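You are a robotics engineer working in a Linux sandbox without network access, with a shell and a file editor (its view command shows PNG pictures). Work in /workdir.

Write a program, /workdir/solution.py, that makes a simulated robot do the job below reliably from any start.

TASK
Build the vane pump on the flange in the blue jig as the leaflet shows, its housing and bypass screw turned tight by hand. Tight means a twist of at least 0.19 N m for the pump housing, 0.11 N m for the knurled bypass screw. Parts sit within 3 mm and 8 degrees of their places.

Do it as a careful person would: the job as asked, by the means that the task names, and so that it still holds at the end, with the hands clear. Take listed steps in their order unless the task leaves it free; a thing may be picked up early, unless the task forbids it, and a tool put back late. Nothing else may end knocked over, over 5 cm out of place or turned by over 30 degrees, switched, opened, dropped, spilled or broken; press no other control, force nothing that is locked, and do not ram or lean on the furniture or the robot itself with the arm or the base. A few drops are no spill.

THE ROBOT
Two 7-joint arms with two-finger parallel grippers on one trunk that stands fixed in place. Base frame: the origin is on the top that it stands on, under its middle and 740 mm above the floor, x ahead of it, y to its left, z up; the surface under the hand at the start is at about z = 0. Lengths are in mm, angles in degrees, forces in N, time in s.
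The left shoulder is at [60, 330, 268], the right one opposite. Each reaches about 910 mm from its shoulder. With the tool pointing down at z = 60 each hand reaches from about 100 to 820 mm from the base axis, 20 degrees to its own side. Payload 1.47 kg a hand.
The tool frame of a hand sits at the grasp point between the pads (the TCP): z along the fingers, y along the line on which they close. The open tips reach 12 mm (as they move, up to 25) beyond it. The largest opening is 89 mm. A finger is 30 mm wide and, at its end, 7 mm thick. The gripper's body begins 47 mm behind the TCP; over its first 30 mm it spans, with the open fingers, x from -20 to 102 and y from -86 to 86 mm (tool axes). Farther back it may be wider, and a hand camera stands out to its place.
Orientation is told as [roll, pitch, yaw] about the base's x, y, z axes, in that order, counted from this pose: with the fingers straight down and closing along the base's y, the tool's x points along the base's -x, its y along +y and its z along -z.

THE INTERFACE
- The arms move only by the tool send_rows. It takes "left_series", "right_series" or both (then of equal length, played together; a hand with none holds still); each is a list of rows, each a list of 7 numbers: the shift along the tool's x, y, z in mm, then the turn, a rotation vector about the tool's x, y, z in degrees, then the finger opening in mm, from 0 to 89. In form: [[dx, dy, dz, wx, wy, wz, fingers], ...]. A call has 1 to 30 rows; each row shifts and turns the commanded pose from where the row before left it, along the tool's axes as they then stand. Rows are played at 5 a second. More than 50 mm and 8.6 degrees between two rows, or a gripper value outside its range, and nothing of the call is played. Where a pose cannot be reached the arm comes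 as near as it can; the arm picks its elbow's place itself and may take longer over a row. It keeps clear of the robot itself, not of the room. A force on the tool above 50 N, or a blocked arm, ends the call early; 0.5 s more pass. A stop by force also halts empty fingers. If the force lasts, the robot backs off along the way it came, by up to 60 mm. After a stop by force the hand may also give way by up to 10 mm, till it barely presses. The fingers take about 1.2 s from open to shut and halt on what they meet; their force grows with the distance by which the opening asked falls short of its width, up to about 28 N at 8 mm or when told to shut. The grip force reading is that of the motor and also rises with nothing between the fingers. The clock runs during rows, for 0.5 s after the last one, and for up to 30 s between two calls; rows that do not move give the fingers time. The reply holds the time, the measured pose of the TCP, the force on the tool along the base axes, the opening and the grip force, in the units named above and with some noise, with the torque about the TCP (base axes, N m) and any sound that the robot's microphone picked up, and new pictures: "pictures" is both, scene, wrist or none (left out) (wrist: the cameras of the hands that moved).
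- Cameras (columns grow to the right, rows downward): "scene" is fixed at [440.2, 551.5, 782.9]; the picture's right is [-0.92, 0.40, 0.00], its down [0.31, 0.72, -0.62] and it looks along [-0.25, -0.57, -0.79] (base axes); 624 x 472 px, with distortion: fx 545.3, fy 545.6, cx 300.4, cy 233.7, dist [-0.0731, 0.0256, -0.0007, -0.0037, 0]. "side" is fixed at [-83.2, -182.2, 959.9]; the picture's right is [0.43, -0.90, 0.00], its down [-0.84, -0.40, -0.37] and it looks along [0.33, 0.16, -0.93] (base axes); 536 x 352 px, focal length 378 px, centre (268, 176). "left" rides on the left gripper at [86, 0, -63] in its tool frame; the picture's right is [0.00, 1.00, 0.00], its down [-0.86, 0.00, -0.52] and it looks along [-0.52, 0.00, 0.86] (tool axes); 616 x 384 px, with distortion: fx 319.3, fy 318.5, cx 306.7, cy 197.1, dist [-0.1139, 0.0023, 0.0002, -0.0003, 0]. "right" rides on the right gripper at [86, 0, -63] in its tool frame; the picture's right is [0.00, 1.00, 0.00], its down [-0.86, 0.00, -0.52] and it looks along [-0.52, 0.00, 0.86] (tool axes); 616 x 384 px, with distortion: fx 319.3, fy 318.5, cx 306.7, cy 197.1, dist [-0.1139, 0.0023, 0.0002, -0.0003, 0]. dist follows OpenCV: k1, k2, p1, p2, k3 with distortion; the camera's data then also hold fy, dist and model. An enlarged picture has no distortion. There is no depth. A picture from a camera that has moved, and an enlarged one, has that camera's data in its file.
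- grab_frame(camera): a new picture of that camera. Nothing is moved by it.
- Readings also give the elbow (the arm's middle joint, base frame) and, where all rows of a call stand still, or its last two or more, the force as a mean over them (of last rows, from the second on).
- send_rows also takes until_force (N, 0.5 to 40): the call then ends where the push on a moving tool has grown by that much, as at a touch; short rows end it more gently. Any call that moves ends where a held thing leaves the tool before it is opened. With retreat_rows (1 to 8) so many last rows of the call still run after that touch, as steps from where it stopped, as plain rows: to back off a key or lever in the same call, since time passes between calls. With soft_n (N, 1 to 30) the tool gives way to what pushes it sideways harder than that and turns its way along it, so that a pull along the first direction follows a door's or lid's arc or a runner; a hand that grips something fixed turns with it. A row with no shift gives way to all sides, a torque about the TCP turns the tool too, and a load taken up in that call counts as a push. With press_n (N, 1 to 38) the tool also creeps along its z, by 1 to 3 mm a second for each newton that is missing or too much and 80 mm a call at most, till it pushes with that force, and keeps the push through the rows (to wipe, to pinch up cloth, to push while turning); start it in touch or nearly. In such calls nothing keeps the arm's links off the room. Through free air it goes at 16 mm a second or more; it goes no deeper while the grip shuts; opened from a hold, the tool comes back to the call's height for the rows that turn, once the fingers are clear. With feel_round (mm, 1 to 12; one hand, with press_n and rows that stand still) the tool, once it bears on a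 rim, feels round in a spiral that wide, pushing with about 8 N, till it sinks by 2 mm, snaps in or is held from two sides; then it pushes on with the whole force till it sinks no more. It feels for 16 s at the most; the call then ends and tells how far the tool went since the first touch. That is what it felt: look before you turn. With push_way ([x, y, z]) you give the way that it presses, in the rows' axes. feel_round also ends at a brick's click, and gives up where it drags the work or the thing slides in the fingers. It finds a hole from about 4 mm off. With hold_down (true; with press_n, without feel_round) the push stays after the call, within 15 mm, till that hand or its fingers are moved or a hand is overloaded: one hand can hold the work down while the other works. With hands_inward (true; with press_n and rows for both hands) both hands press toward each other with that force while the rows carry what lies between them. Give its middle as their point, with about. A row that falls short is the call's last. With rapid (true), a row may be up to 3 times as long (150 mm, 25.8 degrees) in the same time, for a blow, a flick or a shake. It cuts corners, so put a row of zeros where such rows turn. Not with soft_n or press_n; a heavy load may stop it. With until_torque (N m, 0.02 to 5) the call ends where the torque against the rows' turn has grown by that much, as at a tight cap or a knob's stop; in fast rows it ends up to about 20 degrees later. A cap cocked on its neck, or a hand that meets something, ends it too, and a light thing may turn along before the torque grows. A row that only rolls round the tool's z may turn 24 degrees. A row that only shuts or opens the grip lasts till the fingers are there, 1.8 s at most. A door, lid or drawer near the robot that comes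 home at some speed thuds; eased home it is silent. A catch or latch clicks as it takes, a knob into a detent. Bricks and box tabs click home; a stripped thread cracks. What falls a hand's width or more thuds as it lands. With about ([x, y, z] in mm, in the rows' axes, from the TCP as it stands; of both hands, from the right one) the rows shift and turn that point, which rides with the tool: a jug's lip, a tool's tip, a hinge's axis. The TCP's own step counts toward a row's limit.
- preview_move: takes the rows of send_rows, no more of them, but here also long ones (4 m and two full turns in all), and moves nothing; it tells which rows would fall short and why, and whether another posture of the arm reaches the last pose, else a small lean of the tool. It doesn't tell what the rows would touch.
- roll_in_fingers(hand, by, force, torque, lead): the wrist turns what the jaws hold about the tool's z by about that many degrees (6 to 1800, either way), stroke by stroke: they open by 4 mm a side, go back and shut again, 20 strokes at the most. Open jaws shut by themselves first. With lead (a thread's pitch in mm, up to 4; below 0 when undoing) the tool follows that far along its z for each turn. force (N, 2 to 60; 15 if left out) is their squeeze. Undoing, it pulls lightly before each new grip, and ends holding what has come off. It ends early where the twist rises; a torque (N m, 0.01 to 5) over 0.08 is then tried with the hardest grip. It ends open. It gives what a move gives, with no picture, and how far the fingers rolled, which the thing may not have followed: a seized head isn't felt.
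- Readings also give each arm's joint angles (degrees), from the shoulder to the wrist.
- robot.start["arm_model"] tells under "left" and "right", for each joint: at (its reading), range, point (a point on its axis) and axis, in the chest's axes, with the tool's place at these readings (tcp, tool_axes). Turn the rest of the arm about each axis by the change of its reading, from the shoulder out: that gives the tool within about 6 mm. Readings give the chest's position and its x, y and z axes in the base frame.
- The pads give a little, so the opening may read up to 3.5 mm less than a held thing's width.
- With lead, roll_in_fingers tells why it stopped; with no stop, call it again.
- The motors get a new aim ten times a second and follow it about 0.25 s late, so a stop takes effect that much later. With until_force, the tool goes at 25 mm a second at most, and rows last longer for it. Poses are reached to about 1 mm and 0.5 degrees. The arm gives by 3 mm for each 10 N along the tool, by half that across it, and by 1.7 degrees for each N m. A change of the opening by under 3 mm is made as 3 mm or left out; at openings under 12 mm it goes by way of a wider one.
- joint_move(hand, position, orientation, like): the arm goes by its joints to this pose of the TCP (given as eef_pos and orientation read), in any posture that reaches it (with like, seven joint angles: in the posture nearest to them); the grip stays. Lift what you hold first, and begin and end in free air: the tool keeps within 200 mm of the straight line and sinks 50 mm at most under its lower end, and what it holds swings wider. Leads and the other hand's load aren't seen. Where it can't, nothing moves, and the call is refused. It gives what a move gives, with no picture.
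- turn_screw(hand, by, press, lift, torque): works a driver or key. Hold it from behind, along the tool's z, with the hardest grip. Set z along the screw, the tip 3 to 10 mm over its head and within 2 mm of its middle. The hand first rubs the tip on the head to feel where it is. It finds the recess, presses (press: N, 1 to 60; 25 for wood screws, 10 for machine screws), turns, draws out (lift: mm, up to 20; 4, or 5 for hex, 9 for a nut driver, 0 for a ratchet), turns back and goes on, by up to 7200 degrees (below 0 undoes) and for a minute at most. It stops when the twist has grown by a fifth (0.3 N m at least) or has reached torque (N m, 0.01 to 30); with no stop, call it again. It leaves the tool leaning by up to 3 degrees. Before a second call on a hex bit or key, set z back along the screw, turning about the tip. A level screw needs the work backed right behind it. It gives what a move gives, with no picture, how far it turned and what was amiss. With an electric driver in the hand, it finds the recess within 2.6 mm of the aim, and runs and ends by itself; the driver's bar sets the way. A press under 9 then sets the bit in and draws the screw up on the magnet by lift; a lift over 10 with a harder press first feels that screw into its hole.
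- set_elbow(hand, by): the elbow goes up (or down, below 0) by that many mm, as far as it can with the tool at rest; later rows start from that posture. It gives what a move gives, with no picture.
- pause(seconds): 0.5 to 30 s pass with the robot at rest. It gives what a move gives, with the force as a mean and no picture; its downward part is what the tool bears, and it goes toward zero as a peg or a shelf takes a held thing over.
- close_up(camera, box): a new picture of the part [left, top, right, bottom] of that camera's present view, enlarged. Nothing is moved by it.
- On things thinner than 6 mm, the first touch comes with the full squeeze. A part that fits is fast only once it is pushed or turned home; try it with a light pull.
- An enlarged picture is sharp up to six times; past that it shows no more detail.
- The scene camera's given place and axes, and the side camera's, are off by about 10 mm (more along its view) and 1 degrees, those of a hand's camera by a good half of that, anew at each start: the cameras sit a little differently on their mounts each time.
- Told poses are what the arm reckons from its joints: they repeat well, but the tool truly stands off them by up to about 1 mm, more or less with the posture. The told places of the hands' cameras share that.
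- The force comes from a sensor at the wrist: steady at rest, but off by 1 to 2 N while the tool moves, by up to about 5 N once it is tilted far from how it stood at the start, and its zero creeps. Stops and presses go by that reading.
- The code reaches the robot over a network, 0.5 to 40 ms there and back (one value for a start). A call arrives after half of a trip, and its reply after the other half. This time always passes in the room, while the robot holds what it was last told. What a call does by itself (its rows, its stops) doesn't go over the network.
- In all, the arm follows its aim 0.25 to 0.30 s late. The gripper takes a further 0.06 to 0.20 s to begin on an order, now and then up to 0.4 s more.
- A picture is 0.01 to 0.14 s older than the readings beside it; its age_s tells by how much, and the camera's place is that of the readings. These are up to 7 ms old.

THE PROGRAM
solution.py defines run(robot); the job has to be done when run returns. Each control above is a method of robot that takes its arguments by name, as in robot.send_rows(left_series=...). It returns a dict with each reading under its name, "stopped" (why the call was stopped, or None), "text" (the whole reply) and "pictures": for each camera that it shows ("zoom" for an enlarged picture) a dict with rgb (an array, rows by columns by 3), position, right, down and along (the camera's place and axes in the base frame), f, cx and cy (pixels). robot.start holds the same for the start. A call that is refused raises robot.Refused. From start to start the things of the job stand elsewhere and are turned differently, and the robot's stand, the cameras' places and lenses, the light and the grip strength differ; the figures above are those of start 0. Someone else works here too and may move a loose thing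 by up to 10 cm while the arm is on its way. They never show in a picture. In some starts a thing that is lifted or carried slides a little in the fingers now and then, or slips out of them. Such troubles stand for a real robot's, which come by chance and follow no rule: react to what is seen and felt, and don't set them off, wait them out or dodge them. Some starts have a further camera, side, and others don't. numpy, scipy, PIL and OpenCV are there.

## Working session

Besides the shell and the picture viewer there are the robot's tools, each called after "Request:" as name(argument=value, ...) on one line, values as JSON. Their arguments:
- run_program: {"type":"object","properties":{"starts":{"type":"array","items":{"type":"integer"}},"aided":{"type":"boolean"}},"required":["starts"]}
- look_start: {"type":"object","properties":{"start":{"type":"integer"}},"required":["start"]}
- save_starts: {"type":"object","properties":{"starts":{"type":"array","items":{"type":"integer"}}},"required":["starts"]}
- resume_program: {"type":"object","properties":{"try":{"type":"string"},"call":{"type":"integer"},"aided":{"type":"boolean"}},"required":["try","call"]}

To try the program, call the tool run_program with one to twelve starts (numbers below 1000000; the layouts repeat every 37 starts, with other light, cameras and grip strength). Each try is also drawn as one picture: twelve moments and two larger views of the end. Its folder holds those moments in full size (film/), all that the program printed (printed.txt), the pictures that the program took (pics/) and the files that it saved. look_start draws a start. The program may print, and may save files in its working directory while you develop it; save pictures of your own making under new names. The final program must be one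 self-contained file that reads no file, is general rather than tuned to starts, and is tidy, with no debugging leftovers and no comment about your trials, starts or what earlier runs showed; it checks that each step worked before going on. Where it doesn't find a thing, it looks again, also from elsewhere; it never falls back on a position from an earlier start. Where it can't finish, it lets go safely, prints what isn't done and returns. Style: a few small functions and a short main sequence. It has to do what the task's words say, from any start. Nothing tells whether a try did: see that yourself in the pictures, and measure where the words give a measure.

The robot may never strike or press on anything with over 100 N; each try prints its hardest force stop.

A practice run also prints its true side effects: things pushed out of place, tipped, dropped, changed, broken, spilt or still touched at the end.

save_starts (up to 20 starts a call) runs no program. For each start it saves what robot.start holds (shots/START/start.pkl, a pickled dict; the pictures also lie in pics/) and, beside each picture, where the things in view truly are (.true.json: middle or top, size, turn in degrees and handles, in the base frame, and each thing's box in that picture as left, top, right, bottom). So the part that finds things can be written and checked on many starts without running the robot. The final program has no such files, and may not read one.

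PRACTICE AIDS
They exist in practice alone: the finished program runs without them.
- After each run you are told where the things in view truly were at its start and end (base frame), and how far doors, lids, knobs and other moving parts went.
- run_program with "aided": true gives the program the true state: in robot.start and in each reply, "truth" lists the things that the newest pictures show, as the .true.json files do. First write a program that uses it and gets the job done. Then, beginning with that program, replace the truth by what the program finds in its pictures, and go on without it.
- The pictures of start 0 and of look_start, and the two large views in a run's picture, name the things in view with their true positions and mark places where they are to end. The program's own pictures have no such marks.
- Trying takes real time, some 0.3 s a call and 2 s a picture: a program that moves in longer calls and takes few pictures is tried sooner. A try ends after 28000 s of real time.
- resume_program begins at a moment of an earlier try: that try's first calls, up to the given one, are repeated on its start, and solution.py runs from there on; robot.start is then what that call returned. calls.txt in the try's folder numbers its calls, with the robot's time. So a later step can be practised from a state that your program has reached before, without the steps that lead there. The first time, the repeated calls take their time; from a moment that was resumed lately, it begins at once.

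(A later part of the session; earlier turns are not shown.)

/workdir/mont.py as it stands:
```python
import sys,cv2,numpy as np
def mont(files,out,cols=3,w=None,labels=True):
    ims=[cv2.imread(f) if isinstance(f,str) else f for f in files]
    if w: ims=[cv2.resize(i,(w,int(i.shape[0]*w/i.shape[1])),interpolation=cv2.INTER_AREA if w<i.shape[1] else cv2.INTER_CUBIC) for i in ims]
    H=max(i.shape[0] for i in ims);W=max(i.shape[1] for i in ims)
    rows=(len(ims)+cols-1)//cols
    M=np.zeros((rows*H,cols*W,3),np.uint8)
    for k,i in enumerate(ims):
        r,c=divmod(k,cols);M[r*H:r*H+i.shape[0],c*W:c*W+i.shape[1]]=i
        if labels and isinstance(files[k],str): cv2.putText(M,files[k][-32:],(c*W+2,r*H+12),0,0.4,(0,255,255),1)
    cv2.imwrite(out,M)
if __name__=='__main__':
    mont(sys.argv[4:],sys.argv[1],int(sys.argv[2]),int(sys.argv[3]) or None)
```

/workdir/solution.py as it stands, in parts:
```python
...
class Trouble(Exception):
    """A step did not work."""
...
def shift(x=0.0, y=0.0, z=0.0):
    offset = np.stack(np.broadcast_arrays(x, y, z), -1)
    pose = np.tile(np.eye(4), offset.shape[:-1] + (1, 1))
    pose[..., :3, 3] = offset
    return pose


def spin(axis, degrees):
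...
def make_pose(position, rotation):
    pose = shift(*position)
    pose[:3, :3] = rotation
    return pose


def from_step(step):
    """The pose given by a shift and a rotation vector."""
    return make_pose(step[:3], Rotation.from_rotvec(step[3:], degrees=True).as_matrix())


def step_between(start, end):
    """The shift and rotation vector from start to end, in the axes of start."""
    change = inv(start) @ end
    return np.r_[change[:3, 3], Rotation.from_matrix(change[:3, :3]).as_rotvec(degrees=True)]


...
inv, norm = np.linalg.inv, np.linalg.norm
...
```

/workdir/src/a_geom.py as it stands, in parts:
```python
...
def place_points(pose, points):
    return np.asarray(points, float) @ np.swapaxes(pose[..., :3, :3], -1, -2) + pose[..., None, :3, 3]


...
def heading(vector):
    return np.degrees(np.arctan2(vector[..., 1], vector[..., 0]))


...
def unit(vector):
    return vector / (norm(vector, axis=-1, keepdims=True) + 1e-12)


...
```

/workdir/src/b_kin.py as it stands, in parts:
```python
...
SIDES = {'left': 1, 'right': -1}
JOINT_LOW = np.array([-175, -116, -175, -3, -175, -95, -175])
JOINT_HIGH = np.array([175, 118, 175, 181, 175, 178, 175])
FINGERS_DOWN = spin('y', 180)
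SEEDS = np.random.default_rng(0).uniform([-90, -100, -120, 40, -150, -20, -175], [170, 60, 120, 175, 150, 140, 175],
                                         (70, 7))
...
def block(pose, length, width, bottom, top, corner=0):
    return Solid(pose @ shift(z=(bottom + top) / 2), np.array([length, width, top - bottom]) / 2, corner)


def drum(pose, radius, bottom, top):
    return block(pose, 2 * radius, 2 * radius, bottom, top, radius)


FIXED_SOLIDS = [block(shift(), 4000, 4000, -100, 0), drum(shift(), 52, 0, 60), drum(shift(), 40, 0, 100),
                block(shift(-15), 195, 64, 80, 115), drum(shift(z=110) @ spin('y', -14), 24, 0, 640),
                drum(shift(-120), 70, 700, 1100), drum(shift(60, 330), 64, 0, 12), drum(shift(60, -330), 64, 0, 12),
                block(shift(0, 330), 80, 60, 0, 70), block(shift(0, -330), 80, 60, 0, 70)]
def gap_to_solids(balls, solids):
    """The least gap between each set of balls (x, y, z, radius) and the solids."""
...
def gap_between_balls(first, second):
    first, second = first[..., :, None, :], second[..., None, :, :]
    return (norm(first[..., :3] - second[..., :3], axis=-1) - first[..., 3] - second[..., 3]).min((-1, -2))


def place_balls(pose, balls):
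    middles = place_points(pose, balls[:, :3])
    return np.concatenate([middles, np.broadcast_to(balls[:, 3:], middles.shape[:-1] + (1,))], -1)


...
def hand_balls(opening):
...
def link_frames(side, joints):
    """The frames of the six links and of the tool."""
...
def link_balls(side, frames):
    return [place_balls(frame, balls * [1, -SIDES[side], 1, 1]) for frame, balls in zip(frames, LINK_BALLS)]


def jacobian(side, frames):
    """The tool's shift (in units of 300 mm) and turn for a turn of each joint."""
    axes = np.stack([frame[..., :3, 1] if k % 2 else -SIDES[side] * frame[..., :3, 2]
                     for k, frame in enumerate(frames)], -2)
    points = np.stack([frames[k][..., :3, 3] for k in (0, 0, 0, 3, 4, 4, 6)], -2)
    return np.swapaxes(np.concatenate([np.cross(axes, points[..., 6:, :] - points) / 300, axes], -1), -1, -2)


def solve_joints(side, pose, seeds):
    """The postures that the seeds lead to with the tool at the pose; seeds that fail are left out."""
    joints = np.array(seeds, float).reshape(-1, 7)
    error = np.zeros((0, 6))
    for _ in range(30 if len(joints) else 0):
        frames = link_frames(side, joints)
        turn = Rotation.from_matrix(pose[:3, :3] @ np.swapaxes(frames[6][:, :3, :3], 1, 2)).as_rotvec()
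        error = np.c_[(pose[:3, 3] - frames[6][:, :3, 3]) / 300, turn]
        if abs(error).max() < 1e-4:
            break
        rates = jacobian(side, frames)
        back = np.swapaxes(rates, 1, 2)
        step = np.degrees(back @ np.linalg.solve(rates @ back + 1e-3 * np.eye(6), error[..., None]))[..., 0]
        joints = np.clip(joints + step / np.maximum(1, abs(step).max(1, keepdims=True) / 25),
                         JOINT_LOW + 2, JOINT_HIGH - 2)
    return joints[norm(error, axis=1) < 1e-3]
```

```bash
cd /workdir
cat > src/c_view.py <<'E'

# ---------------------------------------------------------------- pictures

class View:
    """A picture with its camera; error is how the camera truly stands off its told pose."""

    def __init__(self, picture, error=np.eye(4)):
        self.rgb = np.ascontiguousarray(picture['rgb'], np.uint8)
        axes = Rotation.from_matrix(np.c_[picture['right'], picture['down'], picture['along']]).as_matrix()
        self.told = make_pose(picture['position'], axes)
        self.pose = self.told @ error
        self.focal = np.array([picture['f'], picture.get('fy', picture['f'])])
        self.centre = np.array([picture['cx'], picture['cy']]) - 0.5
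        self.size = np.array(self.rgb.shape[1::-1])
        self.dist = picture.get('dist')

    def project(self, points):
        """The pixels of points in the base frame; points far out of sight land far outside."""
        local = (points - self.pose[:3, 3]) @ self.pose[:3, :3]
        flat = local[..., :2] / np.maximum(local[..., 2:], 1e-3)
        if self.dist is not None:
            spread = np.minimum((flat ** 2).sum(-1, keepdims=True), 2.2)
            flat = flat * (1 + self.dist[0] * spread + self.dist[1] * spread ** 2)
        return flat * self.focal + self.centre

    def shows(self, points, border=0):
        pixels = self.project(points)
        return ((pixels >= border) & (pixels <= self.size - 1 - border)).all(-1)

    def pixels_per_mm(self, point):
        return self.focal[0] / max((point - self.pose[:3, 3]) @ self.pose[:3, 2], 1)

    def colours(self, points):
        """The colours seen at a grid of points."""
        return cv2.remap(self.rgb, self.project(points).astype(np.float32), None, cv2.INTER_LINEAR)

E
git init -q 2>/dev/null; rm src/c_arm.py; cat > src/f_arm.py <<'E'

# ---------------------------------------------------------------- moving an arm

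STILL = np.zeros(6)
CAMERA_MOUNT = shift(86, 0, -63) @ spin('y', -31) @ spin('z', 90)
EASY_JOINTS = np.array([50, -25, -15, 125, -5, 70, 0])


class Arm:
    def __init__(self, robot, side, bench):
        self.robot, self.side, self.bench = robot, side, bench
        self.other = None
        self.opening = 89
        self.load = np.zeros((0, 4))
        self.camera_error = np.eye(4)
        self.read(robot.start)
        self.aim = self.pose
        self.lens = View(robot.start['pictures'][side])
        self.mount = inv(self.pose) @ self.lens.told

    def read(self, reply):
        turn = Rotation.from_euler('xyz', reply[f'{self.side}_orientation'], degrees=True).as_matrix()
        self.pose = make_pose(reply[f'{self.side}_eef_pos'], turn) @ FINGERS_DOWN
        self.joints = np.array(reply[f'{self.side}_joint angles'], float)
        self.force = np.array(reply[f'{self.side}_wrist_force'], float)
        self.moment = np.array(reply[f'{self.side}_moment'], float)
        self.width = reply[f'{self.side}_grip_width']
        return reply['stopped']

    def picture(self):
        return View(self.robot.grab_frame(camera=self.side)['pictures'][self.side], self.camera_error)

    def close_up(self, point, radius):
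        """An enlarged picture of what lies within the radius of the point."""
        self.lens.pose = self.pose @ self.mount @ self.camera_error
        half = np.clip(radius * self.lens.pixels_per_mm(point), 20, self.lens.size[1] / 2 - 1)
        middle = np.clip(self.lens.project(point), half, self.lens.size - 1 - half)
        box = [int(value) for value in np.r_[middle - half, middle + half]]
        return View(self.robot.close_up(camera=self.side, box=box)['pictures']['zoom'], self.camera_error)

    def send(self, steps, **options):
        rows = [[*map(float, step), float(self.opening)] for step in steps]
        for first in range(0, len(rows), 30):
            stopped = self.read(self.robot.send_rows(**{f'{self.side}_series': rows[first:first + 30]}, **options))
            if stopped:
                return stopped
        return None

    def move(self, goal, speed=100, **options):
        """Goes straight to the goal at a speed in mm a second; tells why it stopped early, if it did."""
        start, step = self.aim, step_between(self.aim, goal)
        count = int(max(norm(step[:3]) * 5 / speed, norm(step[3:]) / 8)) + 1
        way = [from_step(step * k / count) for k in range(count + 1)]
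        stopped = self.send([step_between(*pair) for pair in zip(way, way[1:])] + [STILL], **options)
        share = step_between(start, self.pose)[:3] @ step[:3] / max(step[:3] @ step[:3], 1e-6)
        self.aim = start @ from_step(step * share) if stopped else goal
        if abs(step_between(self.aim, self.pose)).max() > 4:
            self.aim = self.pose
        return stopped

    def set_opening(self, opening):
        self.opening = opening
        self.send([STILL] * 3)

    def gaps(self, joints, with_hand=True):
        """For each posture, its gap to the room and the other arm, and its gap to the arm's own links."""
        frames = link_frames(self.side, joints)
        links = link_balls(self.side, frames)
        hand = place_balls(frames[6], np.vstack([hand_balls(self.width), self.load]))
        other = np.vstack(link_balls(self.other.side, link_frames(self.other.side, self.other.joints))
                          + [place_balls(self.other.pose, np.array([(0, 0, -10, 65), (20, 0, -85, 100)]))])
        own = np.minimum(gap_between_balls(np.concatenate(links[4:] + [hand], -2), np.concatenate(links[:2], -2)),
                         gap_between_balls(hand, links[4]) + 10)
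        room = gap_to_solids(np.concatenate(links[1:] + [hand] * with_hand, -2), self.bench.solids())
        return np.minimum(room, gap_between_balls(np.concatenate(links[1:] + [hand], -2), other)), own

    def ease(self, joints):
        """1 for postures with room to move in every way, 0 or less for those with none."""
        frames = link_frames(self.side, joints)
        room, own = self.gaps(joints, with_hand=False)
        margin = np.minimum(joints - JOINT_LOW, JOINT_HIGH - joints) / [15, 15, 15, 12, 15, 15, 25]
        agility = np.linalg.svd(jacobian(self.side, frames), compute_uv=False)[:, -1]
        return np.min([(room - 8) / 30, (own - 5) / 30, margin.min(-1) - 0.2, (agility - 0.08) / 0.2,
                       (frames[2][:, 2, 3] - 250) / 150], 0).clip(max=1)

    def posture_for(self, poses):
        """The best posture at the first pose from which the tool can go straight through the rest, and its ease."""
        joints = np.vstack([self.joints, SEEDS])
        ease = np.ones(len(joints))
        for pose in poses[::-1]:
            joints, solved = solve_joints(self.side, pose, joints)
            if not solved.any():
                return None, 0
            joints = joints[solved]
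            ease = np.minimum(ease[solved], self.ease(joints))
        best = np.argmax(ease - norm(joints - self.joints, axis=1) / 1500 - norm((joints - EASY_JOINTS)[:, :6], axis=1) / 700)
        return (joints[best], ease[best]) if ease[best] > 0 else (None, 0)

    def way_is_free(self, start, end):
        share = np.linspace(0, 1, int(abs(end - start).max() / 3) + 3)
        room, own = self.gaps(start + share[:, None] * (end - start))
        from_ends = np.minimum(share, 1 - share) * abs(end - start).max()
        nearer = np.where(share < 0.5, 0, -1)
        return ((room > np.minimum(room[nearer] - 3 + from_ends, 25)) & (own > np.minimum(own[nearer] - 3, 12))).all()

    def way_to(self, goal):
        """Postures that lead to the goal by free, straight joint moves."""
        if self.way_is_free(self.joints, goal):
            return [self.joints, goal]
        random = np.random.default_rng(0)
        middles = (self.joints + goal) / 2 + random.normal(size=(400, 7)) * np.linspace(8, 70, 400)[:, None]
        middles = np.clip(middles, JOINT_LOW + 10, JOINT_HIGH - 10)
        room, own = self.gaps(middles)
        for middle in middles[(room > 40) & (own > 20)]:
            if self.way_is_free(self.joints, middle) and self.way_is_free(middle, goal):
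                return [self.joints, middle, goal]
        raise Trouble(f'the {self.side} arm has no free way')

    def jump(self, goal):
        """A straight joint move, halved until the tool keeps near the straight line."""
        tools = link_frames(self.side, np.linspace(self.joints, goal, 9))[6]
        path = tools[:, :3, 3]
        if norm(path - np.linspace(path[0], path[-1], 9), axis=1).max() > 120 or path[:, 2].min() < path[::8, 2].min() - 30:
            self.jump((self.joints + goal) / 2)
            return self.jump(goal)
        angles = Rotation.from_matrix((tools[-1] @ FINGERS_DOWN)[:3, :3]).as_euler('xyz', degrees=True)
        try:
            stopped = self.read(self.robot.joint_move(hand=self.side, position=path[-1].tolist(),
                                                      orientation=angles.tolist(), like=goal.tolist()))
        except self.robot.Refused as refusal:
            raise Trouble(f'the {self.side} arm cannot go there: {refusal}') from None
        self.aim = self.pose if stopped else tools[-1]
        if stopped:
            raise Trouble(f'the {self.side} arm was stopped: {stopped}')

    def travel(self, *poses):
        """Goes to the first pose, in a posture that suits the rest as well."""
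        goal, _ = self.posture_for(poses)
        if goal is None:
            raise Trouble(f'the {self.side} arm cannot reach {poses[-1][:3, 3].round()}')
        for joints in self.way_to(goal)[1:]:
            self.jump(joints)


def viewing_pose(point, distance, yaw, slant):
    """The tool pose whose camera looks at the point, along the yaw and slanted from straight down."""
    camera = shift(*point) @ spin('z', yaw) @ spin('y', 180 - slant) @ spin('z', 90) @ shift(z=-distance)
    return camera @ inv(CAMERA_MOUNT)

E
python3 - <<'E'
s=open('src/b_kin.py').read()
s=s.replace('''"""The postures that the seeds lead to with the tool at the pose; seeds that fail are left out."""''','''"""The postures that the seeds lead to with the tool at the pose, and which of them got there."""''')
s=s.replace('''    error = np.zeros((0, 6))
    for _ in range(30 if len(joints) else 0):''','''    for _ in range(30):''').replace("return joints[norm(error, axis=1) < 1e-3]","return joints, norm(error, axis=1) < 1e-3")
open('src/b_kin.py','w').write(s)
E
cat > /tmp/tail.py <<'E'
class Bench:
    def solids(s): return FIXED_SOLIDS+[block(shift(400)@spin('y',30)@shift(150),300,1000,-100,310),block(shift(250),600,1200,0,85),block(shift(1200),1000,3000,0,2000)]
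import time,pickle
def run(robot):
    np.set_printoptions(precision=2,suppress=True,linewidth=170)
    b=Bench();L=Arm(robot,'left',b);R=Arm(robot,'right',b);L.other=R;R.other=L
    S=[];truth={}
    def keep(tag,v): S.append((tag,dict(v.__dict__)))
    park=lambda A:A.travel(shift(280,SIDES[A.side]*520,330)@spin('z',SIDES[A.side]*20)@FINGERS_DOWN)
    for t in robot.start['truth']: truth[(t['name'],tuple(t['centre']))]=t
    best=(0,)
    park(R)
    for A in (L,R):
        s=SIDES[A.side]
        for x,y,yaw,slant in ((370,130,0,0),(90,130,-130,15),(200,470,90,10),(390,420,0,5)):
            try: A.travel(viewing_pose((x,s*y,0),380,s*yaw,slant))
            except Trouble as e: print(e);continue
            r=robot.grab_frame(camera=A.side);v=View(r['pictures'][A.side]);keep(('survey',A.side),v)
            for t in r['truth']: truth[(t['name'],tuple(t['centre']))]=t
            X,Y=np.meshgrid(np.arange(100,450.),np.arange(-400,400.),indexing='ij')
            o=v.colours(np.dstack([X,Y,0*X+12])).astype(float)
            m=(o[...,2]>1.25*o[...,1])&(o[...,2]>1.5*o[...,0])&(o[...,2]>30)
            lab,n=ndimage.label(ndimage.binary_closing(m,iterations=6))
            if n:
                a=np.bincount(lab.ravel())[1:];k=a.argmax()+1
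                if a.max()>best[0]: best=(a.max(),cv2.minAreaRect(np.c_[X[lab==k],Y[lab==k]].astype(np.float32)))
        park(A)
    print('jig',best)
    (x,y),(w,h),a=best[1]
    if w<h:a+=90
    d=np.array([np.cos(np.radians(a)),np.sin(np.radians(a)),0]);d*=np.sign(d[1]);C=np.array([x,y,35])
    for A in (L,R):
        for yaw,slant,dist in ((0,31,200),(90,31,200),(180,31,200),(-90,31,200),(0,0,200)):
            try: A.travel(viewing_pose(C,dist,yaw*SIDES[A.side],slant))
            except Trouble as e: print(yaw,e);continue
            keep(('jig',A.side,yaw,slant),A.close_up(C,60))
            if A is R: keep(('shaft',A.side,yaw,slant),A.close_up(C+d*20+[0,0,20],28))
        for (n,c),t in truth.items():
            if n.split()[-1] in('plate','rotor','ring','housing','screw') and (c[1]>y-60)==(A is L) or n=='kitting board' and c[2]>8 and A is R:
                for yaw in (0,90*SIDES[A.side],180,-90*SIDES[A.side]):
                    try: A.travel(viewing_pose(c,240,yaw,20));break
                    except Trouble as e: print(n,yaw,str(e)[:150])
                keep(('part',A.side,t),A.close_up(np.array(c),100 if 'board' in n else 45))
        park(A)
    pickle.dump(dict(S=S,truth=list(truth.values()),jig=(C,d)),open('save.pkl','wb'))
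E
cat src/*.py /tmp/tail.py > solution.py
```

```text
(no output)
```

Request:
run_program(starts=[0,18,27], aided=true)

```text
start 0: the program ran to its end; ended at 106 s after 72 calls; force stops 0; side effects: none; picture: runs/007_start0/film.png
truly, at the start (base frame, mm): carbon end plate middle [250.0, 318.0, 13.0], turned 176.0 degrees; slotted rotor middle [23.0, 200.0, 11.0], turned 97.0 degrees; cam ring middle [342.0, 46.0, 11.0], turned 49.0 degrees; carbon vane middle [190.0, -184.0, 19.0], turned 7.0 degrees; carbon vane middle [195.0, -224.0, 19.0], turned 7.0 degrees; carbon vane middle [199.0, -264.0, 19.0], turned 7.0 degrees; carbon vane middle [204.0, -303.0, 19.0], turned 7.0 degrees; carbon end plate middle [127.0, 21.0, 5.0], turned -1.0 degrees; pump housing middle [346.0, -117.0, 38.0], turned -59.0 degrees; knurled bypass screw middle [277.0, -256.0, 20.0], turned -39.0 degrees; leaflet middle [513.0, -60.0, 133.0], turned -91.0 degrees; kitting board middle [250.0, -238.0, 12.0], turned -83.0 degrees; brass elbow middle [541.0, -476.0, 12.0], turned -83.0 degrees; kitting board middle [250.0, 231.0, 4.0], turned -92.0 degrees; brass elbow middle [590.0, -476.0, 12.0], turned 167.0 degrees; brass elbow middle [541.0, -525.0, 12.0], turned 178.0 degrees
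truly, at the end (base frame, mm): carbon end plate middle [250.0, 318.0, 13.0], turned 176.0 degrees; slotted rotor middle [23.0, 200.0, 11.0], turned 97.0 degrees; cam ring middle [342.0, 46.0, 11.0], turned 49.0 degrees; carbon vane middle [190.0, -184.0, 19.0], turned 7.0 degrees; carbon vane middle [195.0, -224.0, 19.0], turned 7.0 degrees; carbon vane middle [199.0, -264.0, 19.0], turned 7.0 degrees; carbon vane middle [204.0, -303.0, 19.0], turned 7.0 degrees; carbon end plate middle [127.0, 21.0, 5.0], turned -1.0 degrees; pump housing middle [346.0, -117.0, 38.0], turned -59.0 degrees; knurled bypass screw middle [277.0, -256.0, 20.0], turned -39.0 degrees; brass elbow middle [541.0, -476.0, 12.0], turned -83.0 degrees; brass elbow middle [541.0, -525.0, 12.0], turned 178.0 degrees; kitting board middle [250.0, -238.0, 12.0], turned -83.0 degrees; kitting board middle [250.0, 231.0, 4.0], turned -92.0 degrees; brass elbow middle [590.0, -525.0, 12.0], turned 47.0 degrees; parts bin middle [590.0, -500.0, 30.0], turned -90.0 degrees
jig (np.int64(13289), ((254.0, 14.5), (181.0, 122.0), 90.0))
slotted rotor 0 the left arm cannot reach [ 13. 200. 158.]
slotted rotor 90 the left arm cannot go there: it found no way there; nothing moved
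slotted rotor 180 the left arm cannot go there: it found no way there; nothing moved
slotted rotor -90 the left arm cannot reach [ 23. 210. 158.]

start 18: the program ran to its end; ended at 101 s after 66 calls; force stops 0; side effects: none; picture: runs/007_start18/film.png
truly, at the start (base frame, mm): carbon end plate middle [396.0, -186.0, 5.0], turned -32.0 degrees; slotted rotor middle [200.0, -108.0, 17.0], turned 60.0 degrees; cam ring middle [366.0, 155.0, 11.0], turned 12.0 degrees; carbon vane middle [170.0, -423.0, 19.0], turned -11.0 degrees; carbon vane middle [162.0, -462.0, 19.0], turned -11.0 degrees; carbon vane middle [154.0, -501.0, 19.0], turned -11.0 degrees; carbon vane middle [146.0, -541.0, 19.0], turned -11.0 degrees; carbon end plate middle [98.0, 23.0, 5.0], turned -98.0 degrees; pump housing middle [324.0, -517.0, 39.0], turned -174.0 degrees; knurled bypass screw middle [212.0, -530.0, 20.0], turned -82.0 degrees; leaflet middle [580.0, -171.0, 133.0], turned -82.0 degrees; kitting board middle [289.0, -5.0, 4.0], turned -90.0 degrees; kitting board middle [210.0, -492.0, 12.0], turned -101.0 degrees
truly, at the end (base frame, mm): carbon end plate middle [396.0, -186.0, 5.0], turned -32.0 degrees; slotted rotor middle [200.0, -108.0, 17.0], turned 60.0 degrees; cam ring middle [366.0, 155.0, 11.0], turned 12.0 degrees; carbon vane middle [170.0, -423.0, 19.0], turned -11.0 degrees; carbon vane middle [162.0, -462.0, 19.0], turned -11.0 degrees; carbon vane middle [154.0, -501.0, 19.0], turned -11.0 degrees; carbon vane middle [146.0, -541.0, 19.0], turned -11.0 degrees; carbon end plate middle [98.0, 23.0, 5.0], turned -98.0 degrees; pump housing middle [324.0, -517.0, 39.0], turned -174.0 degrees; knurled bypass screw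 middle [212.0, -530.0, 20.0], turned -82.0 degrees; kitting board middle [210.0, -492.0, 12.0], turned -101.0 degrees
jig (np.int64(12994), ((303.5, -231.5), (177.0, 119.0), 90.0))

start 27: the program ran to its end; ended at 109 s after 70 calls; force stops 0; side effects: none; picture: runs/007_start27/film.png
truly, at the start (base frame, mm): carbon end plate middle [147.0, 508.0, 5.0], turned 37.0 degrees; slotted rotor middle [-19.0, 222.0, 11.0], turned 105.0 degrees; cam ring middle [136.0, 192.0, 11.0], turned 27.0 degrees; carbon vane middle [180.0, -81.0, 19.0], turned 5.0 degrees; carbon vane middle [183.0, -121.0, 19.0], turned 5.0 degrees; carbon vane middle [187.0, -161.0, 19.0], turned 5.0 degrees; carbon vane middle [190.0, -200.0, 19.0], turned 5.0 degrees; carbon end plate middle [378.0, 101.0, 5.0], turned -68.0 degrees; pump housing middle [361.0, -84.0, 39.0], turned -109.0 degrees; knurled bypass screw middle [369.0, -181.0, 12.0], turned -9.0 degrees; leaflet middle [562.0, 42.0, 133.0], turned -81.0 degrees; kitting board middle [240.0, 350.0, 4.0], turned -90.0 degrees
truly, at the end (base frame, mm): carbon end plate middle [147.0, 508.0, 5.0], turned 37.0 degrees; slotted rotor middle [-19.0, 222.0, 11.0], turned 105.0 degrees; cam ring middle [136.0, 192.0, 11.0], turned 27.0 degrees; carbon vane middle [180.0, -81.0, 19.0], turned 5.0 degrees; carbon vane middle [183.0, -121.0, 19.0], turned 5.0 degrees; carbon vane middle [187.0, -161.0, 19.0], turned 5.0 degrees; carbon vane middle [190.0, -200.0, 19.0], turned 5.0 degrees; carbon end plate middle [378.0, 101.0, 5.0], turned -68.0 degrees; pump housing middle [361.0, -84.0, 39.0], turned -109.0 degrees; knurled bypass screw middle [369.0, -181.0, 12.0], turned -9.0 degrees; kitting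 board middle [240.0, 350.0, 4.0], turned -90.0 degrees; brass elbow middle [541.0, -425.0, 12.0], turned 178.0 degrees; brass elbow middle [541.0, -375.0, 12.0], turned -83.0 degrees
jig (np.int64(13650), ((253.5, 106.99998474121094), (120.99998474121094, 179.99996948242188), 0.0))
```

```bash
cd /workdir; ls runs; df -h . | tail -1
```

```text
003_start0
004_start0
005_start0
006_start0
007_start0
007_start18
007_start27
/dev/vda        252G  1.7G   80G   3% /
```

```bash
cd /workdir; cat > dev.py <<'E'
import glob,pickle,sys,time
for f in sorted(glob.glob('/workdir/src/*.py')): exec(compile(open(f).read(),f,'exec'))
from mont import mont
np.set_printoptions(precision=2,suppress=True,linewidth=170)
def mkview(d):
    v=View.__new__(View);v.__dict__.update(d);return v
def load(run):
    D=pickle.load(open(f'/workdir/runs/{run}/save.pkl','rb'));D['S']=[(t,mkview(d)) for t,d in D['S']];return D
def bgr(v): return v.rgb[...,::-1].copy()
def ortho(v,pose,half,res,z=0):
    a=np.arange(-half,half+1e-6,res);X,Y=np.meshgrid(a,-a)
    return v.colours(place_points(pose,np.c_[X.ravel(),Y.ravel(),0*X.ravel()+z]).reshape(*X.shape,3))[...,::-1].copy()
E
python3 - <<'E'
from dev import *
D=load('007_start27')
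mont([bgr(v) for t,v in D['S'] if t[0]=='survey'],'/tmp/a4.png',4,400)
E
```

```text
(no output)
```

View /tmp/a4.png

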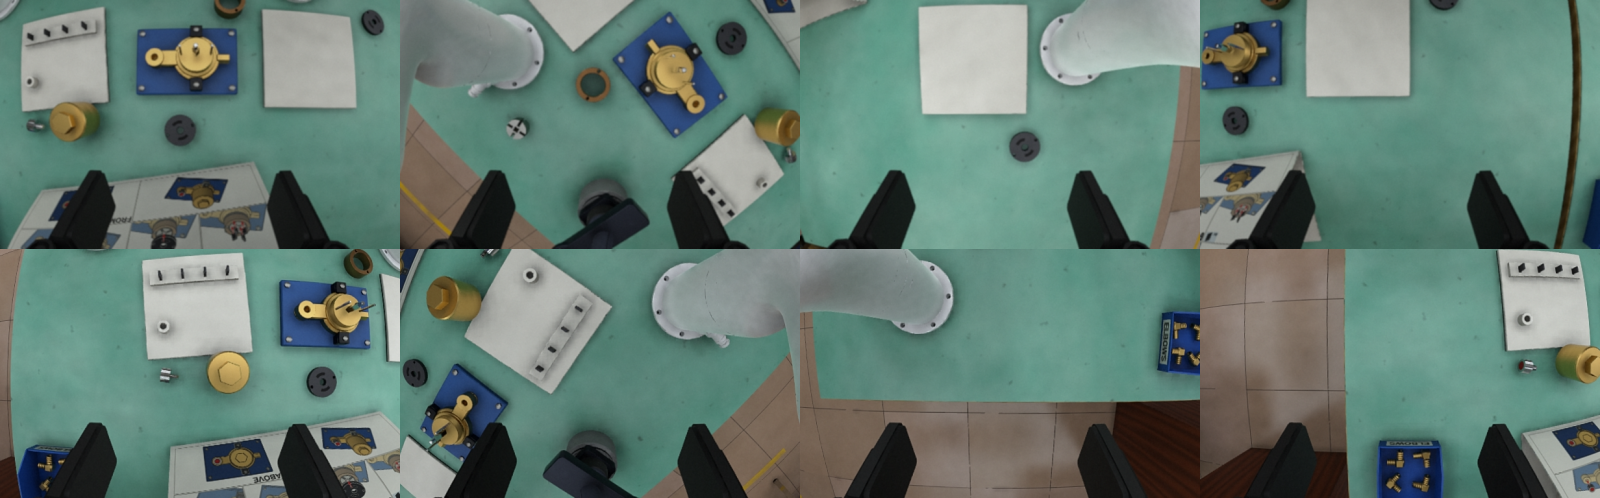

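```bash
cd /workdir; python3 - <<'E'
from dev import *
ims=[]
D=load('007_start0')
for t,v in D['S']:
    if t[0]=='jig' and t[1]=='right' and t[2:] in((0,31),(90,31),(0,0)):
        im=bgr(v)
        for x in range(0,616,50):
            for y in range(0,385,50): cv2.drawMarker(im,(x,y),(0,0,255),0,5)
        ims.append(im)
for r in (0,18,27):
    D=load(f'007_start{r}')
    ims.append(np.hstack([cv2.resize(bgr(v)[:,154:462],None,fx=1,fy=1) for t,v in D['S'] if t[0]=='shaft' and t[2:] in ((0,31),(0,0))]))
mont(ims,'/tmp/a5.png',3)
E
```

```text
(no output)
```

View /tmp/a5.png

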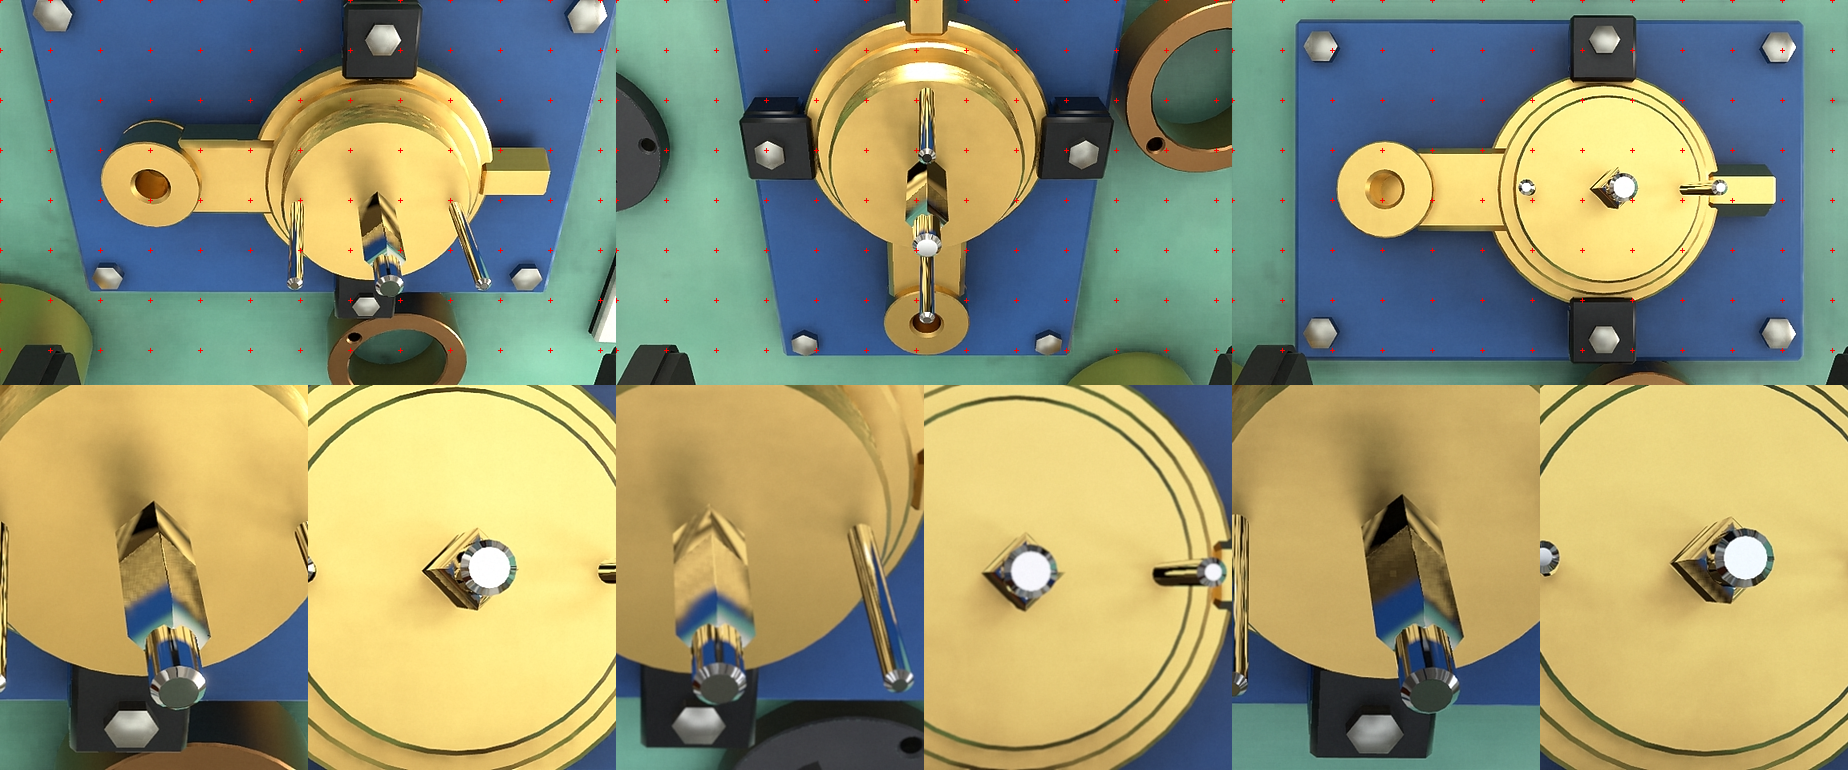

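```bash
cd /workdir; cat > src/d_fit.py <<'E'

# ---------------------------------------------------------------- fitting known shapes to pictures

Shape = namedtuple('Shape', 'edges solids barrels')


def arc(radius, z, x=0, y=0, span=(0, 360), pitch=3):
    """Edge samples, each a point and its tangent."""
    count = max(int(np.radians(span[1] - span[0]) * radius / pitch), int((span[1] - span[0]) / 24), 1)
    angle = np.radians(span[0] + (span[1] - span[0]) * (np.arange(count) + 0.5) / count)
    cos, sin = np.cos(angle), np.sin(angle)
    return np.c_[x + radius * cos, y + radius * sin, z + 0 * cos, -sin, cos, 0 * cos]


def lines(*corners, pitch=2):
    samples = []
    for start, end in zip(np.array(corners, float), np.array(corners[1:], float)):
        count = max(int(norm(end - start) / pitch), 2)
        points = np.linspace(start, end, count + 2)[1:-1]
        samples.append(np.c_[points, np.tile(unit(end - start), (count, 1))])
    return np.vstack(samples)


def rectangle(length, width, z, x=0, y=0, pitch=2):
    return lines(*[(x + i * length / 2, y + j * width / 2, z) for i, j in ((1, 1), (-1, 1), (-1, -1), (1, -1), (1, 1))],
                 pitch=pitch)


def place_edges(pose, edges):
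    return np.concatenate([place_points(pose, edges[:, :3]), edges[:, 3:] @ np.swapaxes(pose[..., :3, :3], -1, -2)], -1)


def all_round(times, *edges):
    return np.vstack(place_edges(spin('z', np.arange(times) * 360 / times), np.vstack(edges)))


def place_solids(pose, solids):
    return [solid._replace(pose=pose @ solid.pose) for solid in solids]


def in_plain_sight(points, eye, solids):
    steps = np.r_[1.5, 3, np.arange(5, 130, 3.5)][:, None]
    rays = points[:, None] + unit(eye - points)[:, None] * steps
    return gap_to_solids(np.concatenate([rays, 0 * rays[..., :1]], -1), solids) > -0.3


def visible_edges(shape, pose, view, cover=()):
    """The shape's edges, with the outlines of its barrels, that neither the shape nor the cover hides."""
    eye = (inv(pose) @ view.pose)[:3, 3]
    edges = [shape.edges]
    for x, radius, bottom, top in shape.barrels:
        aside = np.degrees(np.arccos(min(radius / np.hypot(eye[0] - x, eye[1]), 1)))
        for angle in heading(eye - [x, 0, 0]) + np.array([aside, -aside] if aside > 45 else []):
            edges.append(place_edges(shift(x) @ spin('z', angle), lines((radius, 0, bottom), (radius, 0, top))))
    edges = np.vstack(edges)
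    edges = edges[view.shows(place_points(pose, edges[:, :3]), 4)]
    edges = edges[abs((unit(eye - edges[:, :3]) * edges[:, 3:]).sum(1)) < 0.96]
    return edges[in_plain_sight(edges[:, :3], eye, shape.solids + place_solids(inv(pose), cover))]


def edge_pixels(view, edges):
    """The pixels of edge samples, and the edges' normals there."""
    pixels = view.project(edges[..., :3])
    return pixels, unit(view.project(edges[..., :3] + 0.1 * edges[..., 3:]) - pixels)[..., ::-1] * [1, -1]


def find_edges(view, edges, reach):
    """For edge samples, the nearest strong edge within reach (pixels): its place, its normal and whether it is there."""
    pixels, normals = edge_pixels(view, edges)
    across = np.arange(-int(reach) - 5, int(reach) + 6, dtype=float)
    grid = (pixels[:, None, None] + across[:, None, None] * normals[:, None, None]
            + np.arange(-2, 3)[:, None] * (normals[:, ::-1] * [1, -1])[:, None, None])
    strips = cv2.remap(view.tones, grid.reshape(len(edges), -1, 2).astype(np.float32), None, cv2.INTER_LINEAR,
                       borderMode=cv2.BORDER_REPLICATE).reshape(*grid.shape[:3], 3).mean(2)
    slope = norm(ndimage.gaussian_filter1d(strips, 1, axis=1, order=1), axis=2)
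    before, here, after = slope[:, :-2], slope[:, 1:-1], slope[:, 2:]
    offsets = across[1:-1] + 0.5 * (before - after) / np.minimum(before - 2 * here + after, -1e-9)
    merit = np.sqrt(here) * np.exp(-(offsets / reach) ** 2)
    merit *= (here >= before) & (here > after) & (here > 0.012) & (abs(offsets) <= reach)
    offset = np.take_along_axis(offsets, merit.argmax(1)[:, None], 1)
    return pixels + offset * normals, normals, merit.max(1) > 0


def match_edges(shape, pose, view, reach, cover=()):
    """Gives the share of edges found within reach (mm), and a function of the pose that gives their misses in mm."""
    edges = visible_edges(shape, pose, view, cover)
    if len(edges) < 10:
        return 0, lambda trial: np.zeros(0)
    scale = view.pixels_per_mm(place_points(pose, edges[:, :3]).mean(0))
    pixels, normals, found = find_edges(view, place_edges(pose, edges), max(reach * scale, 1.5))
    points, pixels, normals = edges[found, :3], pixels[found], normals[found]
    return found.mean(), lambda trial: ((view.project(place_points(trial, points)) - pixels) * normals).sum(1) / scale

E
python3 - <<'E'
s=open('src/c_view.py').read()
s=s.replace("        axes = Rot","        self.tones = np.log(self.rgb.astype(np.float32) + 30)\n        axes = Rot")
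open('src/c_view.py','w').write(s)
s=open('dev.py').read()
s=s.replace("v.__dict__.update(d);","v.__dict__.update(d);v.tones=np.log(v.rgb.astype(np.float32)+30);")
open('dev.py','w').write(s)
E
python3 - <<'E'
from dev import *
D=load('007_start0')
V=[v for t,v in D['S'] if t[0]=='jig' and t[1]=='right' and t[2:] in((0,31),(90,31),(0,0))]
P={'pin1':[(295,283),(311,318),(294,188)],'pin2':[(483,283),(311,157),(488,187)],'shaft':[(390,287),(311,248),(392,187)],'byp':[(150,185),(311,322),(153,189)],'base2':[(453,204),(311,92),None],
'b1':[(107,279),(433,344),(88,332)],'b2':[(526,279),None,(547,332)],'b3':[(52,16),(189,345),(88,47)],'c1':[(383,40),(153,155),(373,40)],'c2':[(366,307),(468,155),(373,339)],'k1':[(90,292),(448,355),(65,360)],'k2':[(548,292),None,(571,360)]}
def res(x):
    r=[]
    for v in V: v.pose=v.told@from_step(x[:6])
    for i,(k,ps) in enumerate(P.items()):
        for v,p in zip(V,ps):
            if p: r+=list(v.project(x[6+3*i:9+3*i])-p)
    return np.r_[r,x[:3]/5,x[3:6]/.5]
o=least_squares(res,np.r_[np.zeros(6),np.tile([250,0,30],len(P))]);print(o.x[:6],o.fun.std())
for i,k in enumerate(P):print(k,o.x[6+3*i:9+3*i])
res(o.x);c=o.x[12:15]
v=V[2]
for z in (44,):
    im=ortho(v,shift(c[0],c[1]-20)@spin('z',-90),75,1/6,z)[150:750]
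    for x in range(-50,100,10):
        for y in range(-50,51,10):cv2.drawMarker(im,((x+55)*6,300-y*6),(0,0,255),0,5)
cv2.imwrite('/tmp/a6.png',im)
E
```

```text
[-5.77 -2.7   0.25 -0.18  0.37 -0.1 ] 0.6259575696087392
pin1 [249.35   6.26  81.08]
pin2 [249.09  53.97  81.08]
shaft [249.15  30.13  82.75]
byp [249.61 -40.49  31.85]
base2 [249.45  54.01  42.79]
b1 [299.48 -66.22  17.18]
b2 [298.59  92.86  17.86]
b3 [200.16 -66.61  16.98]
c1 [201.37  30.28  34.62]
c2 [297.35  30.59  35.29]
k1 [308.84 -75.42  14.  ]
k2 [309.8  104.53  11.9 ]
```

View /tmp/a6.png

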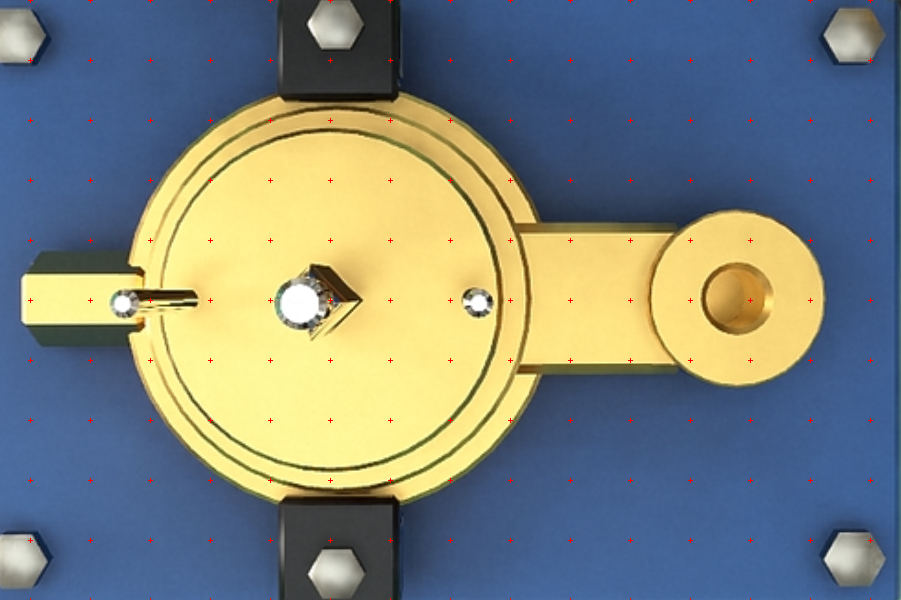

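```bash
cd /workdir; cat >> dev.py <<'E'
def draw(v,shape,pose,im=None,cover=(),col=(0,0,255),k=1):
    if im is None: im=cv2.resize(bgr(v),None,fx=k,fy=k,interpolation=cv2.INTER_CUBIC)
    e=place_edges(pose,visible_edges(shape,pose,v,cover))
    for p in (v.project(e[:,:3])+.5)*k-.5: cv2.circle(im,tuple((p*16).round().astype(int)),10,col,-1,cv2.LINE_AA,4)
    return im
def bundle(model,par,obs,reaches,prior=(.5,.1),fix=(),sig=1.5):
    """obs: list of [view,pose]; each view gets its own small pose step."""
    names=[k for k in par if k not in fix];x0=np.array([par[k] for k in names],float);x=x0.copy();steps=np.zeros((len(obs),6))
    mk=lambda x:model(**{**par,**dict(zip(names,x))})
    w0=1/np.repeat(prior,3)
    for reach in reaches:
        sh=mk(x);dP=[(mk(x+1e-6*np.eye(len(x))[i]).edges[:,:3]-sh.edges[:,:3])/1e-6 for i in range(len(x))]
        n=len(x)+6*len(obs);H=np.zeros((n,n));g=np.zeros(n);R=[]
        for j,(v,pose) in enumerate(obs):
            T=pose@from_step(steps[j]);e=visible_edges(sh._replace(barrels=[]),T,v)
            idx=[np.argmin(abs(sh.edges-a).sum(1)) for a in e]
            s=v.pixels_per_mm(T[:3,3]);pix,nr,f=find_edges(v,place_edges(T,e),max(reach*s,1.5))
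            F=lambda T,P:(((v.project(place_points(T,P))-pix)*nr).sum(1)/s)[f]
            P=e[:,:3];r=F(T,P);J=np.zeros((len(r),n))
            for i in range(len(x)): J[:,i]=(F(T,P+1e-3*dP[i][idx])-r)/1e-3
            for i in range(6): J[:,len(x)+6*j+i]=(F(pose@from_step(steps[j]+1e-3*np.eye(6)[i]),P)-r)/1e-3
            w=1/(1+(r/(reach*.25))**2)/.3**2;H+=J.T@(J*w[:,None]);g+=J.T@(w*r);R+=list(r)
        pw=np.r_[np.ones(len(x))/sig**2,np.tile(w0**2,len(obs))];H+=np.diag(pw);g+=pw*np.r_[x-x0,steps.ravel()]
        d=-np.linalg.solve(H,g);x+=d[:len(x)];steps+=d[len(x):].reshape(-1,6)
    print('med res',np.median(np.abs(R)).round(3),{k:round(float(a),2) for k,a in zip(names,x)})
    return mk(x),[p@from_step(s) for (v,p),s in zip(obs,steps)],steps
E
cat > /tmp/jig.py <<'E'
from dev import *
def hexa(r,z,x,y,a=0): return lines(*[(x+r*np.cos(t),y+r*np.sin(t),z) for t in np.radians(a+np.arange(7)*60)])
def model(r1,z1,r2,z2,r3,z3,bx,br,bz,hr,hr2,hz2,L,W,px,pz,aw,az,pinx,pinr,pinz,sr,sz,cw,cy1,cy2,cz):
    e=[arc(r1,z1),arc(r2,z2),arc(r3,z3),arc(br,bz,bx,pitch=2.1),arc(hr,bz,bx),arc(hr2,hz2,bx),rectangle(L,W,pz,px,pitch=7.7),
       lines((38,aw,az),(57,aw,az)),lines((38,-aw,az),(57,-aw,az)),arc(pinr,pinz,pinx),arc(pinr,pinz,-pinx),arc(sr,sz),
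       all_round(2,rectangle(cw,cy2-cy1,cz,0,(cy1+cy2)/2,pitch=4.4))]
    I=shift()
    s=[drum(I,28,0,42),drum(I,33,0,29),drum(I,38,0,23),drum(shift(70),15,0,30),block(shift(50),40,24,0,27),block(shift(-45),26,16,0,26),drum(I,6,0,72),drum(I,4,0,81),drum(shift(24),2,0,80),drum(shift(-24),2,0,80),block(shift(0,48),22,22,0,29),block(shift(0,-48),22,22,0,29)]
    return Shape(np.vstack(e),s,[])
par=dict(r1=27.9,z1=42.8,r2=33.6,z2=31,r3=38.5,z3=24,bx=70,br=15.2,bz=32,hr=6.2,hr2=5,hz2=31,L=180,W=120,px=15,pz=13,aw=12,az=28,pinx=24,pinr=1,pinz=81,sr=2.7,sz=83,cw=20,cy1=37,cy2=57,cz=31)
if __name__=='__main__':
  sh=model(**par);obs=[];CAL={}
  for run in (0,18,27):
    D=load(f'007_start{run}');C,d=D['jig']
    for side in SIDES:
        V=[v for t,v in D['S'] if t[0]=='jig' and t[1]==side]
        T0=shift(C[0]-4,C[1]+15)@spin('z',-90);x=np.zeros(12)
        for reach in (10,10,7,7,5,4,3,2,1.5,1,1):
            for v in V:v.pose=v.told@from_step(x[:6])
            M=[match_edges(sh,T0@from_step(x[6:]),v,reach)[1] for v in V]
            def res(x):
                for v in V:v.pose=v.told@from_step(x[:6])
                return np.concatenate([m(T0@from_step(x[6:])) for m in M]+[x[:3]/50,x[3:6]/5,x[8:11]*[1,20,20]])
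            o=least_squares(res,x,loss='cauchy',f_scale=reach/3);x=o.x
        res(x);T=T0@from_step(x[6:]);print(run,side,x[:6],T[:3,3],heading(T[:3,0]).round(2),np.median(abs(o.fun)).round(2))
        obs+=[(v,T) for v in V];CAL[run,side]=from_step(x[:6])
  pickle.dump(CAL,open('/tmp/cal.pkl','wb'))
  sh,Ts,st=bundle(model,par,obs,(1.5,1.5,1,1,1,.7,.7,.5,.5));print(st.std(0),st[:10])
  mont([draw(obs[i][0],sh,Ts[i],k=1.5) for i in (5,6)],'/tmp/a7.png',2)
E
PYTHONPATH=. python3 /tmp/jig.py
```

```text
Traceback (most recent call last):
  File "/tmp/jig.py", line 1, in <module>
    from dev import *
  File "/workdir/dev.py", line 2, in <module>
    for f in sorted(glob.glob('/workdir/src/*.py')): exec(compile(open(f).read(),f,'exec'))
                                                     ~~~~^^^^^^^^^^^^^^^^^^^^^^^^^^^^^^^^^^
  File "/workdir/src/a_geom.py", line 7, in <module>
    import cv2
ModuleNotFoundError: No module named 'cv2'
```

View /tmp/a7.png

```text
The path /tmp/a7.png does not exist. Please provide a valid path.
```

```bash
cd /workdir; mv /tmp/jig.py m_jig.py; python3 m_jig.py
```

```text
0 left [-1.58 -1.18  3.8  -0.81  0.51  0.49] [250.63  27.52  -0.67] -90.0 0.25
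0 right [-4.85 -2.66  0.08 -0.23  0.15 -0.1 ] [249.59  29.88   1.33] -89.91 0.26
18 left [ -1.83  -5.72 -13.57  -0.29   0.72  -0.82] [ 300.51 -221.89   -1.38] -89.23 0.27
18 right [ 1.02 -3.74 -6.52 -0.45 -0.33 -0.29] [ 299.31 -220.52    0.66] -89.83 0.27
27 left [ 4.37  0.27  0.85 -0.14  0.09  0.01] [251.81 128.83  -1.15] -89.95 0.26
27 right [ 0.9   0.24  7.78  0.14 -0.06 -0.29] [249.67 128.56   1.91] -89.97 0.27
med res 0.112 {'r1': 27.73, 'z1': 44.15, 'r2': 33.64, 'z2': 30.35, 'r3': 38.86, 'z3': 24.98, 'bx': 70.2, 'br': 15.42, 'bz': 32.08, 'hr': 6.31, 'hr2': 5.22, 'hz2': 30.69, 'L': 182.39, 'W': 120.84, 'px': 15.5, 'pz': 11.17, 'aw': 11.85, 'az': 28.49, 'pinx': 23.81, 'pinr': 1.04, 'pinz': 81.06, 'sr': 2.58, 'sz': 82.13, 'cw': 21.12, 'cy1': 36.43, 'cy2': 56.6, 'cz': 30.54}
[0.26 0.27 0.36 0.09 0.07 0.04] [[-0.35 -0.25  0.28  0.02  0.23 -0.03]
 [-0.21 -0.06 -0.12 -0.09  0.09 -0.03]
 [-0.39  0.11  0.09 -0.14  0.11 -0.07]
 [ 0.38 -0.01 -0.43 -0.05 -0.02  0.01]
 [-0.3   0.18 -0.01  0.19  0.18 -0.06]
 [-0.27 -0.57  0.34 -0.12  0.08 -0.07]
 [-0.63 -0.05  0.46 -0.09  0.02  0.  ]
 [-0.49  0.29  0.28 -0.06  0.08  0.03]
 [-0.1  -0.04  0.06 -0.06  0.06  0.05]
 [-0.2  -0.   -0.16  0.02  0.09  0.01]]
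```

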